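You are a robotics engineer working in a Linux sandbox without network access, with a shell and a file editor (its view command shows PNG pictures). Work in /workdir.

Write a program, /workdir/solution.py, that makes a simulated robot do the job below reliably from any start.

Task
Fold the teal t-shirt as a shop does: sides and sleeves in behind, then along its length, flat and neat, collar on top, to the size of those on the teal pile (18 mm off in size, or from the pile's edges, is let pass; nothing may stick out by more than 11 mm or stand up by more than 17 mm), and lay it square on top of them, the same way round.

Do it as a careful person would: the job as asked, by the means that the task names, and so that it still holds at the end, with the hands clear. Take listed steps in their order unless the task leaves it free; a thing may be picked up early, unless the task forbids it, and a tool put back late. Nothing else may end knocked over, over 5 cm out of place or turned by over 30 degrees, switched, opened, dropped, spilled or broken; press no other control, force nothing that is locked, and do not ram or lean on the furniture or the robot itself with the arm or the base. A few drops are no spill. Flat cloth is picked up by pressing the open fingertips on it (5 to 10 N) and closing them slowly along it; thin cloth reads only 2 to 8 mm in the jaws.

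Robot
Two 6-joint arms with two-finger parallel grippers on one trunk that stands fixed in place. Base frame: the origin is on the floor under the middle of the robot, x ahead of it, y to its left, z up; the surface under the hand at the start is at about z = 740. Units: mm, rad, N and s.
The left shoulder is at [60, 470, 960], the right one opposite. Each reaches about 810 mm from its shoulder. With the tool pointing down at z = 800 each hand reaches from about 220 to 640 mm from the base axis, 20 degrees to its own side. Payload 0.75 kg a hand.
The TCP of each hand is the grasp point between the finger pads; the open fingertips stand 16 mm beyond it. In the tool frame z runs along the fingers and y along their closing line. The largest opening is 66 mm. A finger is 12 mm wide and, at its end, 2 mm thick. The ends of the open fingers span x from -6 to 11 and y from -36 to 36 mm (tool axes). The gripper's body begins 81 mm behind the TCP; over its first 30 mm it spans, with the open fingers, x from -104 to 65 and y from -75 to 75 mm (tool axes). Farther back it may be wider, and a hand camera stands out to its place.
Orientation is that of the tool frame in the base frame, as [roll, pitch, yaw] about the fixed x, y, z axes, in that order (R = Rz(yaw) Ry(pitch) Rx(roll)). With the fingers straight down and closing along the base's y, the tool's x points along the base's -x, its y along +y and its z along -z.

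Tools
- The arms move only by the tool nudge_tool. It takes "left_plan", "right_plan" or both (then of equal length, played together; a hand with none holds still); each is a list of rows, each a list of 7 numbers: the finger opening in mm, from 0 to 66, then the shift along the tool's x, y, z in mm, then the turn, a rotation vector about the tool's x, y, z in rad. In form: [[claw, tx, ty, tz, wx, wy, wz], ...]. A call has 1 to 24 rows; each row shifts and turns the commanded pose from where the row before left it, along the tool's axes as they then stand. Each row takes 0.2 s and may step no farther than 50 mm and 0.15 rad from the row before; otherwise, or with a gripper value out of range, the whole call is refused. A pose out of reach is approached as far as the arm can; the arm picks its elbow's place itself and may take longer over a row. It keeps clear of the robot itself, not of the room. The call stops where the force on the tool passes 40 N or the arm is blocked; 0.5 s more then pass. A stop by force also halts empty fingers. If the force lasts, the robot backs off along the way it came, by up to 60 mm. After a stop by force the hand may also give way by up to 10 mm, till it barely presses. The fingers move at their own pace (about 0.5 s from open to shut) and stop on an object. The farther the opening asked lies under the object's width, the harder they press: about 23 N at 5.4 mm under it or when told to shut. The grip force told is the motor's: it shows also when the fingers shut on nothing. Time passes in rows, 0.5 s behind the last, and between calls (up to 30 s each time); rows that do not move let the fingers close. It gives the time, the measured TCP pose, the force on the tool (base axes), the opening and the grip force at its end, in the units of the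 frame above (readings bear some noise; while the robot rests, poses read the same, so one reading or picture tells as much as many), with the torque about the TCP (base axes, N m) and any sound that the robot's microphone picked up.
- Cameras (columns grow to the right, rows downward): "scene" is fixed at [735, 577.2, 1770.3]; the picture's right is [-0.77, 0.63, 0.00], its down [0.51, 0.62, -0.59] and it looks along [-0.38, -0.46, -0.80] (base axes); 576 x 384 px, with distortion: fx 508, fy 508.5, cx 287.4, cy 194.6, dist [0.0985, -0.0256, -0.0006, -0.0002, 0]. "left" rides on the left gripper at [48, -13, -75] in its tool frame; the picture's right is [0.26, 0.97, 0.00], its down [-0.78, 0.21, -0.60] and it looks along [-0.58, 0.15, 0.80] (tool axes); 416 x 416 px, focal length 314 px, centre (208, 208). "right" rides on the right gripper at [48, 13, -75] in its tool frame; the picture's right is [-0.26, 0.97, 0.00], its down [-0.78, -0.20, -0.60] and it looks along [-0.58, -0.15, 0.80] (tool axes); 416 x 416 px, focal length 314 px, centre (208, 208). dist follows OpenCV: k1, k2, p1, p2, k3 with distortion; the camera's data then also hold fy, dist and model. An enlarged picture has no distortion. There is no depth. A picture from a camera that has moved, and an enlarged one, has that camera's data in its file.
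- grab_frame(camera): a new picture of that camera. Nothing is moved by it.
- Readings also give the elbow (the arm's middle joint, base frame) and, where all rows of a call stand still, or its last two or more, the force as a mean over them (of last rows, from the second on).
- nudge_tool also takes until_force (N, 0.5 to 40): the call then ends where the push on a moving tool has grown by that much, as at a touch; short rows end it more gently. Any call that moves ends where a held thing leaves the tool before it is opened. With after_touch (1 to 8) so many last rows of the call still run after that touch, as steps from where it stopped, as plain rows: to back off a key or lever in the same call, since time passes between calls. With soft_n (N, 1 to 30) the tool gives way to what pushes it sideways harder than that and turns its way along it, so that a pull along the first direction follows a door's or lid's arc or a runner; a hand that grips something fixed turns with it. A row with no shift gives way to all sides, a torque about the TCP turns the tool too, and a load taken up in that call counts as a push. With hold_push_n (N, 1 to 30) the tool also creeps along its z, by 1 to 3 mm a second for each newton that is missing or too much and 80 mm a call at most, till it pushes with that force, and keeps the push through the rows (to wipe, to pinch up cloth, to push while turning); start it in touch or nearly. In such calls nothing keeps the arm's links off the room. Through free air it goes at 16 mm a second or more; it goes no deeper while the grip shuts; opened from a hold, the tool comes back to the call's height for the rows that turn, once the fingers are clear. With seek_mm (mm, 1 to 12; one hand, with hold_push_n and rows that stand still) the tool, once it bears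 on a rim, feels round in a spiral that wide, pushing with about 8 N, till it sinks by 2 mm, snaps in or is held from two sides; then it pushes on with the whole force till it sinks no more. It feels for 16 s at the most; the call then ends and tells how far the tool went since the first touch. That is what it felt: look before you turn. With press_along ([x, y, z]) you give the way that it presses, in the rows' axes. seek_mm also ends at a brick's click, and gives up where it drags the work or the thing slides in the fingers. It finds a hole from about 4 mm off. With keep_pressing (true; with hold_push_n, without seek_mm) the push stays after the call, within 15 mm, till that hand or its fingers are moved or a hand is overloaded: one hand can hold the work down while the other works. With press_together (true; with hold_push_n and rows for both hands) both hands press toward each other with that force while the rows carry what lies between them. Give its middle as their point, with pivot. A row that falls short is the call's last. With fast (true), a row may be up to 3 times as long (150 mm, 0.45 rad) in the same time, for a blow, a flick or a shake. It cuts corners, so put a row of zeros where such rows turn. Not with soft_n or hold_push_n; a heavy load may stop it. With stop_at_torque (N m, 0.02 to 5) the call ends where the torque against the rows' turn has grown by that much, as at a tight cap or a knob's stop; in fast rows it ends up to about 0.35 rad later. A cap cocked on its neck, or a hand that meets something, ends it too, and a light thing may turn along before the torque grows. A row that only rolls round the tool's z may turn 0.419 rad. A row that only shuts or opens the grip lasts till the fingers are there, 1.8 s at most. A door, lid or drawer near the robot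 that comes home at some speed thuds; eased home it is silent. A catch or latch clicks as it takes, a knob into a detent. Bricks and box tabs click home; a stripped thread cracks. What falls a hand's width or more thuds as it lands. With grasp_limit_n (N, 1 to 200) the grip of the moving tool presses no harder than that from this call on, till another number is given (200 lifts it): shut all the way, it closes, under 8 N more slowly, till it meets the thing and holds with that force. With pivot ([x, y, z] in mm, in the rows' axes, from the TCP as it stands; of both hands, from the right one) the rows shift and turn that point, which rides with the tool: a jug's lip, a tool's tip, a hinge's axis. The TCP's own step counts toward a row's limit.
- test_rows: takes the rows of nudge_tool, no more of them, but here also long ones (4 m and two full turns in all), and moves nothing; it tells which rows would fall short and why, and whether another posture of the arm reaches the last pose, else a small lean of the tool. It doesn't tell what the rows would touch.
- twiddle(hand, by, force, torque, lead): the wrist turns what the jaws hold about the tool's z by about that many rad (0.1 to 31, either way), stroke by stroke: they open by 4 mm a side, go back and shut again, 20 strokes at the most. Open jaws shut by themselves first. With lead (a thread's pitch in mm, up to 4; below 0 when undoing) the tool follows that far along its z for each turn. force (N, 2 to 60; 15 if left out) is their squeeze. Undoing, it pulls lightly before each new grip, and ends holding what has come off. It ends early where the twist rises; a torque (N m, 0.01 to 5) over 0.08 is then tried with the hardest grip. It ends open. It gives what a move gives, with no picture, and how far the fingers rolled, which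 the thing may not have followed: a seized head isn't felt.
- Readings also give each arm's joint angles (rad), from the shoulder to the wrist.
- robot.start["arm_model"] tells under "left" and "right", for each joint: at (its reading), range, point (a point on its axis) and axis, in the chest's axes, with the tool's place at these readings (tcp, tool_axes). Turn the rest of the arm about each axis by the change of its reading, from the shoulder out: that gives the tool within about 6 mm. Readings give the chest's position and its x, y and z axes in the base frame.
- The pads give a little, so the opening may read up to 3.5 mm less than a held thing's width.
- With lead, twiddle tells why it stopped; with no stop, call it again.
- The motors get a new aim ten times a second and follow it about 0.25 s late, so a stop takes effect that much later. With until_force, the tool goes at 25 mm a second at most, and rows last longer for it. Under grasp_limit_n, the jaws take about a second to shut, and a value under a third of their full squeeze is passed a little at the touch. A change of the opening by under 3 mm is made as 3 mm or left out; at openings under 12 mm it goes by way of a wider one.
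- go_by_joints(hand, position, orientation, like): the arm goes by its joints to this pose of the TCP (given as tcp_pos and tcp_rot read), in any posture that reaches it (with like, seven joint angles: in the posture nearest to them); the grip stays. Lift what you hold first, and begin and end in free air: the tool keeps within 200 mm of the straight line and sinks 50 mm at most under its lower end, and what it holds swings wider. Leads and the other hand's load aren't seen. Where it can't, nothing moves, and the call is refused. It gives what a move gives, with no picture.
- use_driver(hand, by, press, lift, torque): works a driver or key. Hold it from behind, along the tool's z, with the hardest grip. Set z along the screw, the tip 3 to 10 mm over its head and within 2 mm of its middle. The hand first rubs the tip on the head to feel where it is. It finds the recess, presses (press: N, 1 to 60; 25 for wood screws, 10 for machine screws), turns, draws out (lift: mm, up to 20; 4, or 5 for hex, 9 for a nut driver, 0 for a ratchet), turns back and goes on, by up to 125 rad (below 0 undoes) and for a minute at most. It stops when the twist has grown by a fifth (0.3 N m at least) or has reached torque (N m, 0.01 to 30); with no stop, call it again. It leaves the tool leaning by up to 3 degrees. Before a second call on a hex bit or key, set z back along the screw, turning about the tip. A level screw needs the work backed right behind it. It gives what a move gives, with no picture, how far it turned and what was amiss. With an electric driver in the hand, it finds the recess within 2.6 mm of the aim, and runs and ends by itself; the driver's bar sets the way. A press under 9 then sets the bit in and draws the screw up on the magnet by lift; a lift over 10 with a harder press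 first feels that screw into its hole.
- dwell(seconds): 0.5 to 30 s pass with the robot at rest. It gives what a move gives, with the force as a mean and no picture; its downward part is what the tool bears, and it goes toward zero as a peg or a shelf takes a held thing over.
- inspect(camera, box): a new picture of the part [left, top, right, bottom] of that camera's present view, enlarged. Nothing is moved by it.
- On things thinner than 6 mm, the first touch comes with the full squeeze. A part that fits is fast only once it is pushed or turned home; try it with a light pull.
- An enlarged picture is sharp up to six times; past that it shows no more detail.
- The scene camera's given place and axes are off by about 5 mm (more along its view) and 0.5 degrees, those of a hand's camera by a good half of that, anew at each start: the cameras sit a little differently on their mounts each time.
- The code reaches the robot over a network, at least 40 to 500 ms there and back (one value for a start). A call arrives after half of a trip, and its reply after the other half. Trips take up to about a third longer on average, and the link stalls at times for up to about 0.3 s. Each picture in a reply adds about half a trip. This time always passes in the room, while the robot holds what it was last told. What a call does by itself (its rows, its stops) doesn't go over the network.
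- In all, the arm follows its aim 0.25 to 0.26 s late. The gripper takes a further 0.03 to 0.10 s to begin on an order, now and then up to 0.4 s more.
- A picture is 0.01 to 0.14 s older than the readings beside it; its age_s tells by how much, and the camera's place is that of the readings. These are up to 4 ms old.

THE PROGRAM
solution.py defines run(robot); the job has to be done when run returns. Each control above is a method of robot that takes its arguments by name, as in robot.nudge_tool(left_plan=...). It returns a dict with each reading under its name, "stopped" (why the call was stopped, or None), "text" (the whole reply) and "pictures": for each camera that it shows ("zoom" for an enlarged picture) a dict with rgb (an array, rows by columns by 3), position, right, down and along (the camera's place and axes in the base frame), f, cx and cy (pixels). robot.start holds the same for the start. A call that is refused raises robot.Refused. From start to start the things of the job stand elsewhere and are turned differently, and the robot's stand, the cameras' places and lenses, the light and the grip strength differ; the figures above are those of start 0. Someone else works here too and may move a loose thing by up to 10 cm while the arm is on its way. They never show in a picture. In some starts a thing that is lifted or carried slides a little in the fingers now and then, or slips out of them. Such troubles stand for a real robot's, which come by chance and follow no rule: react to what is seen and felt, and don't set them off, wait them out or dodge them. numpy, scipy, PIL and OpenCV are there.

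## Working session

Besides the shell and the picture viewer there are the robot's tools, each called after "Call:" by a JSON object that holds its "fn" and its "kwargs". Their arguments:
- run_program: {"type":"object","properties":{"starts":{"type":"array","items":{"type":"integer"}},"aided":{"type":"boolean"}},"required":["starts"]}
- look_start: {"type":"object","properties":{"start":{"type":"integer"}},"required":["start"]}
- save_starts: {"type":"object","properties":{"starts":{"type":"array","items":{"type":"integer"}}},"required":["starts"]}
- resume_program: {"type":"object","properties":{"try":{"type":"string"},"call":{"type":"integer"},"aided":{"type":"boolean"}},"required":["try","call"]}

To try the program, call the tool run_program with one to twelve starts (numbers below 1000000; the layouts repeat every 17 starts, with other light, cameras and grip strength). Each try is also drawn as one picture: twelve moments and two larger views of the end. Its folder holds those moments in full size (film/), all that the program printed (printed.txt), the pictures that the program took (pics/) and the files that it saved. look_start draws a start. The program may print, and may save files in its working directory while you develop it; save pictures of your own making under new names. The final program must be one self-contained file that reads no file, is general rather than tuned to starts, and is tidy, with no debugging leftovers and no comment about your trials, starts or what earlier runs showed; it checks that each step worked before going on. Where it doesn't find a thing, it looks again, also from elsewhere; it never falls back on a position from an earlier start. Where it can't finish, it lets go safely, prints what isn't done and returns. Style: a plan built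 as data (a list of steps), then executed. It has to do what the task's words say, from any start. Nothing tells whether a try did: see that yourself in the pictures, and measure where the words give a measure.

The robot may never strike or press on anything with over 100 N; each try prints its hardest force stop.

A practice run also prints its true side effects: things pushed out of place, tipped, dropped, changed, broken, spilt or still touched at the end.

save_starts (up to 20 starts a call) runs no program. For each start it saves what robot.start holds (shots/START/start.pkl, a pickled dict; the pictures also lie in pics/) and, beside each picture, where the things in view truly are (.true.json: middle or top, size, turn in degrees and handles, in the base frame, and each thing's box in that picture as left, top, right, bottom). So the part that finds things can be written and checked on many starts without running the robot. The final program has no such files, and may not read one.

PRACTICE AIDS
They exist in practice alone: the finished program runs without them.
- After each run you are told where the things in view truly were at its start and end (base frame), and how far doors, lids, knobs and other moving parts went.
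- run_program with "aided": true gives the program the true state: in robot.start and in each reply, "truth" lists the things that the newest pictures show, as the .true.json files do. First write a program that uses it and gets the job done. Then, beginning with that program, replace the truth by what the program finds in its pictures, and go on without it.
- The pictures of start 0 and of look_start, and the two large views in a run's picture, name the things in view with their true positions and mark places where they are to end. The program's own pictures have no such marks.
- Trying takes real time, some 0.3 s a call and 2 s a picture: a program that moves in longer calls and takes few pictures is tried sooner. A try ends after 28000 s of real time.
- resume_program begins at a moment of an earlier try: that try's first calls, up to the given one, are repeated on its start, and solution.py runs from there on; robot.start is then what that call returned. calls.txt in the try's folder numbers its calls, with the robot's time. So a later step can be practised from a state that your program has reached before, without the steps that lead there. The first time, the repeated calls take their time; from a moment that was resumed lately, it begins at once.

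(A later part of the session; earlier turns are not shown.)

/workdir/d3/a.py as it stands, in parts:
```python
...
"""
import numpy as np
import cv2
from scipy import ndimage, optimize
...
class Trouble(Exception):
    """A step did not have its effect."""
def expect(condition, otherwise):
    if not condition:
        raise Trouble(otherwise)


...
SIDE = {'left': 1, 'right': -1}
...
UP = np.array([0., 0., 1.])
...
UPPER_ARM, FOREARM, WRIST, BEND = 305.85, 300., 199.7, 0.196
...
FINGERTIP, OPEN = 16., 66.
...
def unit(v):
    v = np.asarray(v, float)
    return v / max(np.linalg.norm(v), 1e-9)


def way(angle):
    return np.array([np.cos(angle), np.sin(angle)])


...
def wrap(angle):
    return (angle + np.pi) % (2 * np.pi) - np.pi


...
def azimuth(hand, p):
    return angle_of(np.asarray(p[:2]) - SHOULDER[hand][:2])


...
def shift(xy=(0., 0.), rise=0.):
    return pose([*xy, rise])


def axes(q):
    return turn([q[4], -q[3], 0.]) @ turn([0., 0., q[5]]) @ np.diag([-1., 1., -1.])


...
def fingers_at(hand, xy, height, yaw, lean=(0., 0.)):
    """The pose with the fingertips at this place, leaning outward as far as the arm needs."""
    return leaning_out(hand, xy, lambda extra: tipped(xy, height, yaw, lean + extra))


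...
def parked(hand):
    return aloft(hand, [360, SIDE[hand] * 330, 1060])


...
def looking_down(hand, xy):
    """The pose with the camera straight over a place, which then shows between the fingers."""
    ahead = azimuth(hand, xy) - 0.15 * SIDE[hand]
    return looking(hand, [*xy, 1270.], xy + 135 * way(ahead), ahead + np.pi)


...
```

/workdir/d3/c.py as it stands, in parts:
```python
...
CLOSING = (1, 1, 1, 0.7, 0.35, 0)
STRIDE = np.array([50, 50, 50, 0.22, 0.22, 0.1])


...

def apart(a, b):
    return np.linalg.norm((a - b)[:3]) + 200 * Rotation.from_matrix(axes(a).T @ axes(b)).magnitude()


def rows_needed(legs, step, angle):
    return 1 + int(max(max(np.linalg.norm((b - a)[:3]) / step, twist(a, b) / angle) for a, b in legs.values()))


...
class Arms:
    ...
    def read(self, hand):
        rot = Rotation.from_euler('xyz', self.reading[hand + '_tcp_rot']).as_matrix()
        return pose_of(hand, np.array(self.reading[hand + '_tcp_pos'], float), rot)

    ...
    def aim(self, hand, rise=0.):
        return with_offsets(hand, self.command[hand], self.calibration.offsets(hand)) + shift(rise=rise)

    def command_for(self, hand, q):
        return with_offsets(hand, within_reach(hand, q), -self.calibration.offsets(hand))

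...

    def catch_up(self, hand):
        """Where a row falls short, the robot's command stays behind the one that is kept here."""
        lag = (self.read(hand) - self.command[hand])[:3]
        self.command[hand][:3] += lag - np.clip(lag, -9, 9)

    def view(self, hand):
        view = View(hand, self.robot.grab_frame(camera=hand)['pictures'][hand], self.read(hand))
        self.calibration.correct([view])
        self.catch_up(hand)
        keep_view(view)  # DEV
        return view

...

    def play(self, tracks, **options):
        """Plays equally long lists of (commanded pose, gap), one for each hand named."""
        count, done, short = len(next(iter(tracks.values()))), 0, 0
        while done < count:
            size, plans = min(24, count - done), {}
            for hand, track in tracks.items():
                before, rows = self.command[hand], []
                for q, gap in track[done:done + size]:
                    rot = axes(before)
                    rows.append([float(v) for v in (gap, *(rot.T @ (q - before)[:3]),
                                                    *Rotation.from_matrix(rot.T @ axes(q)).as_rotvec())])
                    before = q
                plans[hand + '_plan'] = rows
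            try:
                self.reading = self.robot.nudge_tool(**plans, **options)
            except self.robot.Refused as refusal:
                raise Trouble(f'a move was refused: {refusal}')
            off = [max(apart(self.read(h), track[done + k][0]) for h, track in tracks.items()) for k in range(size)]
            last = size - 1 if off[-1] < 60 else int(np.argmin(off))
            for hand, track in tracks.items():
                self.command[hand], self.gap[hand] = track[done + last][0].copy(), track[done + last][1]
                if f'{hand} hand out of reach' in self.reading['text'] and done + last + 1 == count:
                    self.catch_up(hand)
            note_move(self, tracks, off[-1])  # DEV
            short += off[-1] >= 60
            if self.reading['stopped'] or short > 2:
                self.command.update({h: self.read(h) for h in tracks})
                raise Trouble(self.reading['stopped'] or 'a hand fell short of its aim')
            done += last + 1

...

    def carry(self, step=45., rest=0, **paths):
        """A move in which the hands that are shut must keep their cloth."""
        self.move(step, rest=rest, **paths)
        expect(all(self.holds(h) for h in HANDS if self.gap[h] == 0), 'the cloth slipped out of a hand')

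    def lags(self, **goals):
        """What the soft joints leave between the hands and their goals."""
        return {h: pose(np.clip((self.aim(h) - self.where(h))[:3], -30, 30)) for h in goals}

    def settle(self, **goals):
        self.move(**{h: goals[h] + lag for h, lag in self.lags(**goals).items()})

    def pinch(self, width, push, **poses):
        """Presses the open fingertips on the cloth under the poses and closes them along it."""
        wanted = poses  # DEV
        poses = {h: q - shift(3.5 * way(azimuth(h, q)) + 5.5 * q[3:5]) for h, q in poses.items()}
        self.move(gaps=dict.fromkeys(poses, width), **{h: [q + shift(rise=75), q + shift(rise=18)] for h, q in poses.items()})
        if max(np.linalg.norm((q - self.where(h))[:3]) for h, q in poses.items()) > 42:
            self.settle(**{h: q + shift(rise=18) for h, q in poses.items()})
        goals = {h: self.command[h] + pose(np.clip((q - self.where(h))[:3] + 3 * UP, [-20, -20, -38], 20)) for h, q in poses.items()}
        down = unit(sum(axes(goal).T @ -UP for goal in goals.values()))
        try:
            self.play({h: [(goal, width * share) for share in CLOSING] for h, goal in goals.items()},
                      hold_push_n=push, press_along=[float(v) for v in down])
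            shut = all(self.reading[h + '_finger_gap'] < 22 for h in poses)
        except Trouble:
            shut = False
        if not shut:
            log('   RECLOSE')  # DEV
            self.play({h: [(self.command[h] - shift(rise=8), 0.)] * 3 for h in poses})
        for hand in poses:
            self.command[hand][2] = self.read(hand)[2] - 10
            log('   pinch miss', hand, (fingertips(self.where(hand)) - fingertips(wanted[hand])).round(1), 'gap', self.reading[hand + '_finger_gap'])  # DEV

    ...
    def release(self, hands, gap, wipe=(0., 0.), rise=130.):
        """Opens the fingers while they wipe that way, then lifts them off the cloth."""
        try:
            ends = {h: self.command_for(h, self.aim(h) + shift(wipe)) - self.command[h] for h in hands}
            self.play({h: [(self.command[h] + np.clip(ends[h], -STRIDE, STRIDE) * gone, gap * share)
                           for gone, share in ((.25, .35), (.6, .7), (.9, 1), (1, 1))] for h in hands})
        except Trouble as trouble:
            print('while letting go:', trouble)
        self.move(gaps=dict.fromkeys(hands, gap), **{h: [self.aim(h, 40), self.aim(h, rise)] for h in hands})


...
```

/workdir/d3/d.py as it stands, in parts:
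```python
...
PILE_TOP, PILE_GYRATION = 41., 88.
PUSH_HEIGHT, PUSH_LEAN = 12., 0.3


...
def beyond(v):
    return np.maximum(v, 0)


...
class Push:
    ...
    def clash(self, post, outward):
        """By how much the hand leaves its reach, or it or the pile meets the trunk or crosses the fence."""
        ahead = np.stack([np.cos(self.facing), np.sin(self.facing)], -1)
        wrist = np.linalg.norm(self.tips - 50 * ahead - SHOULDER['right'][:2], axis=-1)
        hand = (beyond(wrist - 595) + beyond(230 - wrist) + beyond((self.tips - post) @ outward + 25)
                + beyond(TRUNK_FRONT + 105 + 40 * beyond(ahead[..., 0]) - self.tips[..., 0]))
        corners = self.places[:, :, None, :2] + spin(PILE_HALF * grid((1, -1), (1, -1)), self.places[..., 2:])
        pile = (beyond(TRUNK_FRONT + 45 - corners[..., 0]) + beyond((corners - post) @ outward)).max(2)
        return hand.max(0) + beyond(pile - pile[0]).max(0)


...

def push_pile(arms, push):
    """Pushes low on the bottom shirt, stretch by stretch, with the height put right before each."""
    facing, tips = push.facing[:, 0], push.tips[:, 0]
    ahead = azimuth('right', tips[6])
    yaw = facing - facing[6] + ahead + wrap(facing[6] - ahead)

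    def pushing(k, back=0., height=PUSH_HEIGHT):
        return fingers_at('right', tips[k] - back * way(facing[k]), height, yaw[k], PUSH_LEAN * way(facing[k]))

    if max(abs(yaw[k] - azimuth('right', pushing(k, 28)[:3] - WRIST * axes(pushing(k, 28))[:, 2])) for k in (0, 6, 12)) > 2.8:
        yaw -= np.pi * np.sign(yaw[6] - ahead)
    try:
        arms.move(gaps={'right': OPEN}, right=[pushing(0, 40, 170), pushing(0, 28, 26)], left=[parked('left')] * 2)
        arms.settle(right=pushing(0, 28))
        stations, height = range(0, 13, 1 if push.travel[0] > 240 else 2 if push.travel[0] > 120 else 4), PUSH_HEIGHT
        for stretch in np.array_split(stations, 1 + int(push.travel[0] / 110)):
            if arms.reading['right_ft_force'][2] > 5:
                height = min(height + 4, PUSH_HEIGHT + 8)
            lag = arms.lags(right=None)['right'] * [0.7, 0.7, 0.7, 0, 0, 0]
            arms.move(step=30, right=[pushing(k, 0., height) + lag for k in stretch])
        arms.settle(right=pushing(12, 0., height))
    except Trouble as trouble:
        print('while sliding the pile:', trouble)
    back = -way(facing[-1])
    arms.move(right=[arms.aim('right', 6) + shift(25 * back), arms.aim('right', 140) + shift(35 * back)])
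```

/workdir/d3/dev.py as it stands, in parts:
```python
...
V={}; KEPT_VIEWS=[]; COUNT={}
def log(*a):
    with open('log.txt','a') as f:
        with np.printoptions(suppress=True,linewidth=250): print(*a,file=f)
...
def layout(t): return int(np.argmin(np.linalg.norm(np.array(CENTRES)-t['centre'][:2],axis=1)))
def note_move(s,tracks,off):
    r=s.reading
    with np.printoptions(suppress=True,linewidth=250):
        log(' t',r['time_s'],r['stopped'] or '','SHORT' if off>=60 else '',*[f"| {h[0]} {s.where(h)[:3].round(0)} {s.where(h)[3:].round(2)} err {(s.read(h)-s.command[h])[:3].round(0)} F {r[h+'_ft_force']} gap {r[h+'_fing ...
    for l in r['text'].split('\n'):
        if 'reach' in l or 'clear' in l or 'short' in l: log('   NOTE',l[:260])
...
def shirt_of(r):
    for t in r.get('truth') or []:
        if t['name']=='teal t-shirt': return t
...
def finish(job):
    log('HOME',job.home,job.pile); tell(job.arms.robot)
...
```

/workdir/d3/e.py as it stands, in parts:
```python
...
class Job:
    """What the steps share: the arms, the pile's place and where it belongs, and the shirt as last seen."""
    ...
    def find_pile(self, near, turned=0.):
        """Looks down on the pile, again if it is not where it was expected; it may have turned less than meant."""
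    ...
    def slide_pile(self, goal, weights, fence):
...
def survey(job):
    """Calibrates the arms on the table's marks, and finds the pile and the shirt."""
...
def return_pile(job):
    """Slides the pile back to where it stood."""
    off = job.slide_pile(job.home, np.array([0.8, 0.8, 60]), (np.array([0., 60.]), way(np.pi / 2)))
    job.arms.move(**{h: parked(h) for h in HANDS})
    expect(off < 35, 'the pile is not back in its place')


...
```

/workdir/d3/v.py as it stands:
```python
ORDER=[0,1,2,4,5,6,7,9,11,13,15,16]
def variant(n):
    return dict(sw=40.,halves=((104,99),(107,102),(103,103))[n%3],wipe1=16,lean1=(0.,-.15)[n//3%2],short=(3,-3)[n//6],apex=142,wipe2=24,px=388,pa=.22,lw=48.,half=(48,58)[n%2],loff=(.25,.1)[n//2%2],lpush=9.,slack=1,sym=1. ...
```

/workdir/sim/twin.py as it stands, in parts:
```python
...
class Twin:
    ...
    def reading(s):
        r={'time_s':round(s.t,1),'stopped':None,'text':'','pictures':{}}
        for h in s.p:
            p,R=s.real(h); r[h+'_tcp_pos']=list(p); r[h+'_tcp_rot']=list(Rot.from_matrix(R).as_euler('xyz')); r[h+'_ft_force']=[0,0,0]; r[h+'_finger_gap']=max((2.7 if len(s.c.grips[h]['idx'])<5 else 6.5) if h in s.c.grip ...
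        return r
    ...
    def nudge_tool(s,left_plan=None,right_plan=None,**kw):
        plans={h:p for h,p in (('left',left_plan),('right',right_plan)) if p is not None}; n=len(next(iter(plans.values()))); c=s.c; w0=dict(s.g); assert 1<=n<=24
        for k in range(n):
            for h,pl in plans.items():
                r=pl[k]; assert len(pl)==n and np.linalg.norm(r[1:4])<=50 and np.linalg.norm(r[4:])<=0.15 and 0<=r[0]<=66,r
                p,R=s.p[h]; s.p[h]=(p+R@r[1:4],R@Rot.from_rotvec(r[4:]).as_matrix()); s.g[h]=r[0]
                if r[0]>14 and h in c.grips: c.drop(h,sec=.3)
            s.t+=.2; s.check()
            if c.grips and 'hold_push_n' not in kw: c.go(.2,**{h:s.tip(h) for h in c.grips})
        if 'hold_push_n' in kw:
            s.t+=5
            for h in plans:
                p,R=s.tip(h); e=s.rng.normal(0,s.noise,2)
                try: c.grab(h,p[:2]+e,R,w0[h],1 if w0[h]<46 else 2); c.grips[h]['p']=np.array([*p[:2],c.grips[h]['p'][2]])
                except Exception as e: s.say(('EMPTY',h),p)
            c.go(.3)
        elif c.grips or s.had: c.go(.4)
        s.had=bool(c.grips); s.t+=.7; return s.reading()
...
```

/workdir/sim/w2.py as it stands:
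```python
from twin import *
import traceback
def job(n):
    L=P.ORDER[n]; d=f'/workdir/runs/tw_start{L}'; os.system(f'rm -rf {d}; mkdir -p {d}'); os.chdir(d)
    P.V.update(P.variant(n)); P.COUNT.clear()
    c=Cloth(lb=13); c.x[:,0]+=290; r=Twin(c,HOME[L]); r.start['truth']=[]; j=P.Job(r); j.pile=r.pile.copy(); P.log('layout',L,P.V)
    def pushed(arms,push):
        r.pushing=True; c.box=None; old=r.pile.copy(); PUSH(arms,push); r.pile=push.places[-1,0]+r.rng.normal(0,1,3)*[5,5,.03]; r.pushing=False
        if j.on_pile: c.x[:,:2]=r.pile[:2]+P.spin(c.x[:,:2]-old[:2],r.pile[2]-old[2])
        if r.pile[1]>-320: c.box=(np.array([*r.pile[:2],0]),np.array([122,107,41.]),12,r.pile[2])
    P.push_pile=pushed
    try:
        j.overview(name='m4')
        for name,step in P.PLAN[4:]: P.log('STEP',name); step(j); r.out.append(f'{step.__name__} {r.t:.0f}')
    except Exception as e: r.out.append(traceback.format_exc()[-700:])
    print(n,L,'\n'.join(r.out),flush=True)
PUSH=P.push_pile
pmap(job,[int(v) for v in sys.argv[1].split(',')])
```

```bash
cd /workdir; python3 - <<'E'
import re
def sub(fn,a,b):
    s=open(fn).read(); assert s.count(a)==1,(fn,a,s.count(a)); open(fn,'w').write(s.replace(a,b))
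sub('d3/a.py',"import numpy as np\n","import re\n\nimport numpy as np\n")
sub('d3/a.py',"azimuth(hand, xy) - 0.15 * SIDE[hand]","azimuth(hand, xy) - 0.25 * SIDE[hand]")
s=open('d3/c.py').read()
i,j=s.index("    def catch_up"),s.index("    def view")
s=s[:i]+'''    def catch_up(self, hand):
        """Where a row falls short, the robot's command stays behind the one that is kept here."""
        lag = self.read(hand) - self.command[hand]
        lag[5] = wrap(lag[5])
        self.command[hand] += lag - np.clip(lag, -PLAY, PLAY)

'''+s[j:]
i,j=s.index("    def play"),s.index("    def carry")
s=s[:i]+'''    def in_rows(self, steps):
        """The steps from the present command on, those that are too long for one row in parts."""
        before, parts = self.command, []
        for step in steps:
            count = rows_needed({h: (before[h], q) for h, (q, _) in step.items()}, 49, 0.142)
            parts += [{h: (before[h] + (q - before[h]) * k / count, gap) for h, (q, gap) in step.items()}
                      for k in range(1, count + 1)]
            before = {h: q for h, (q, _) in step.items()}
        return parts

    def play(self, tracks, push=None):
        """Plays equally long lists of (commanded pose, gap), one for each hand named; with push, pressing down."""
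        steps, shortfalls = [dict(zip(tracks, step)) for step in zip(*tracks.values())], 0
        while steps:
            steps, call = self.in_rows(steps), {}
            for hand in tracks:
                poses = [self.command[hand]] + [step[hand][0] for step in steps[:24]]
                call[hand + '_plan'] = [row(a, b, step[hand][1]) for a, b, step in zip(poses, poses[1:], steps)]
            if push:
                down = unit(sum(axes(self.command[h]).T @ -UP for h in tracks))
                call.update(hold_push_n=push, press_along=[float(v) for v in down])
            try:
                self.reading = self.robot.nudge_tool(**call)
            except self.robot.Refused as refusal:
                raise Trouble(f'a move was refused: {refusal}')
            short = dict(re.findall(r'(left|right) hand out of reach.*?row (\\d+)', self.reading['text']))
            done = min([24, len(steps), *map(int, short.values())])
            for hand, (q, gap) in steps[done - 1].items():
                self.command[hand], self.gap[hand] = q.copy(), gap
            note_move(self, tracks, 60 * len(short))  # DEV
            if self.reading['stopped']:
                self.command.update({h: self.read(h) for h in tracks})
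                raise Trouble(self.reading['stopped'])
            for hand in short:
                self.catch_up(hand)
            shortfalls += bool(short)
            expect(shortfalls < 6, 'a hand fell short of its aim')
            steps = steps[done + (bool(short) and len(steps) > done + 1):]

    def move(self, step=45., gaps=None, rest=0, push=None, **paths):
        """Takes the hands together through lists of poses; the fingers go to gaps as they set off."""
        gaps = {h: (gaps or {}).get(h, self.gap[h]) for h in paths}
        paths = {h: [self.aim(h)] + list(np.atleast_2d(p)) for h, p in paths.items()}
        tracks = {h: [] for h in paths}
        for leg in range(len(next(iter(paths.values()))) - 1):
            ends = {h: (p[leg], p[leg + 1]) for h, p in paths.items()}
            count = rows_needed(ends, step, 0.125)
            for hand, (a, b) in ends.items():
                tracks[hand] += [(self.command_for(hand, a + (b - a) * k / count), gaps[hand]) for k in range(1, count + 1)]
        self.play({h: track + track[-1:] * rest for h, track in tracks.items()}, push)

'''+s[j:]
s=s.replace('''        down = unit(sum(axes(goal).T @ -UP for goal in goals.values()))
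        try:
            self.play({h: [(goal, width * share) for share in CLOSING] for h, goal in goals.items()},
                      hold_push_n=push, press_along=[float(v) for v in down])
''','''        try:
            self.play({h: [(goal, width * share) for share in CLOSING] for h, goal in goals.items()}, push)
''')
s=s.replace('''def apart(a, b):
    return np.linalg.norm((a - b)[:3]) + 200 * Rotation.from_matrix(axes(a).T @ axes(b)).magnitude()
''','''def row(a, b, gap):
    rot = axes(a)
    return [float(v) for v in (gap, *(rot.T @ (b - a)[:3]), *Rotation.from_matrix(rot.T @ axes(b)).as_rotvec())]
''')
s=s.replace("STRIDE = np.array([50, 50, 50, 0.22, 0.22, 0.1])\n","PLAY = np.array([9, 9, 9, 0.04, 0.04, 0.04])\n")
s=s.replace('''            ends = {h: self.command_for(h, self.aim(h) + shift(wipe)) - self.command[h] for h in hands}
            self.play({h: [(self.command[h] + np.clip(ends[h], -STRIDE, STRIDE) * gone, gap * share)
''','''            ends = {h: self.command_for(h, self.aim(h) + shift(wipe)) - self.command[h] for h in hands}
            self.play({h: [(self.command[h] + ends[h] * gone, gap * share)
''')
open('d3/c.py','w').write(s)
s=open('d3/d.py').read()
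i=s.index("def push_pile")
s=s[:i]+'''def push_pile(arms, push):
    """Pushes the bottom shirt along, stretch by stretch, with the open fingertips gliding on the table."""
    facing, tips = push.facing[:, 0], push.tips[:, 0]
    ahead = azimuth('right', tips[6])
    yaw = facing - facing[6] + ahead + wrap(facing[6] - ahead)

    def pushing(k, back=0., height=3.):
        return fingers_at('right', tips[k] - back * way(facing[k]), height, yaw[k], V['plean'] * way(facing[k]))

    if max(abs(yaw[k] - azimuth('right', pushing(k, 40)[:3] - WRIST * axes(pushing(k, 40))[:, 2])) for k in (0, 6, 12)) > 2.8:
        yaw -= np.pi * np.sign(yaw[6] - ahead)
    stations = range(0, 13, 1 if push.travel[0] > 240 else 2 if push.travel[0] > 120 else 4)
    try:
        arms.move(gaps={'right': OPEN}, right=[pushing(0, 55, 170), pushing(0, 42, 22)], left=[parked('left')] * 2)
        arms.settle(right=pushing(0, 40, 6))
        level = arms.aim('right')[2] - pushing(0, 40)[2]
        for stretch in np.array_split(stations, 1 + int(push.travel[0] / 130)) + [[12]]:
            lag = arms.lags(right=None)['right'][:2] * (0.7 if len(stretch) > 1 else 1)
            arms.move(30, push=V['glide'], right=[pushing(k) + shift(lag, level) for k in stretch])
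    except Trouble as trouble:
        print('while sliding the pile:', trouble)
    arms.command['right'][2] = arms.read('right')[2] - 3
    back = -way(facing[-1])
    arms.move(right=[arms.aim('right', 12) + shift(30 * back), arms.aim('right', 150) + shift(45 * back)])
'''
s=s.replace("PUSH_HEIGHT, PUSH_LEAN = 12., 0.3\n","")
open('d3/d.py','w').write(s)
E
cat > d3/x.py <<'E'
def run(robot):
    L=layout(shirt_of(robot.start)); n=[0,2,7,9,11,13,16,10].index(L); V.update(glide=(3.,5.)[n%2],plean=(.3,.2)[n//2%2]); log('layout',L,V)
    job=Job(robot)
    try:
        survey(job); log('STEP slide')
        job.arms.move(left=parked('left'), right=job.arms.aim('right'))
        job.find_pile(job.pile); job.home=job.pile
        off=job.slide_pile(np.array([388.,-245,.22]),np.array([.9,.9,75]),(np.array([430.,-122]),way(np.pi/2+.16))); log('FETCHED',off)
        return_pile(job)
    except Exception:
        import traceback; log('CRASH', traceback.format_exc())
    finish(job)
E
cat mk.sh; ./mk.sh d3/a.py d3/b.py d3/dev.py d3/v.py d3/c.py d3/d.py d3/e.py d3/x.py; sed -i "s/def variant(n):/def variant(n):\n    V.update(glide=4.,plean=.3)/" d3/v.py; cp solution.py /tmp/push_sol.py; ./m3.sh; cd sim; sed -i "s/if 'hold_push_n' in kw:/if 'hold_push_n' in kw and all(pl[-1][0]==0 for pl in plans.values()):/" twin.py; timeout 400 python3 w2.py 0,1 2>&1 | tail -40
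```

```text
#!/bin/bash
cd /workdir; cat "$@" > solution.py; python3 -m py_compile solution.py && date
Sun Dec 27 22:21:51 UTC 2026
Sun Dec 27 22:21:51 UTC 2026
0 0 lay_by_hem 44
tuck_first_side 79
tuck_second_side 110
fetch_pile 168
  t 184 HANDS brk brk 26
  t 195 BEAM left cam 10 [ 252.36 -239.    809.26    0.25   -0.79   -1.25]
fold_onto_pile 207
  t 231 BEAM right cam 6 [ 279.62 -547.83  761.29    0.29    0.07    0.24]
  t 233 JUMP right [ 364.88 -498.65  761.29    0.3     0.      0.  ] [-0.18  0.26  2.53  0.9   0.09 -1.13] [-0.12  0.28  2.5   0.48  0.08 -0.59]
return_pile 249
1 1 lay_by_hem 44
tuck_first_side 79
tuck_second_side 110
fetch_pile 145
  t 161 HANDS brk brk 32
fold_onto_pile 183
return_pile 206
```

```bash
cd /workdir; python3 - <<'E'
def sub(fn,a,b):
    s=open(fn).read(); assert s.count(a)==1,(fn,a,s.count(a)); open(fn,'w').write(s.replace(a,b))
sub('d3/d.py',"beyond(230 - wrist)","beyond(260 - wrist)")
sub('d3/d.py',"105 + 40 * beyond","105 + 55 * beyond")
sub('d3/e.py',"np.array([0.8, 0.8, 60])","np.array([0.7, 0.7, 55])")
E
./mk.sh d3/a.py d3/b.py d3/dev.py d3/v.py d3/c.py d3/d.py d3/e.py d3/x.py
```

```text
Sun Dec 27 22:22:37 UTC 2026
```

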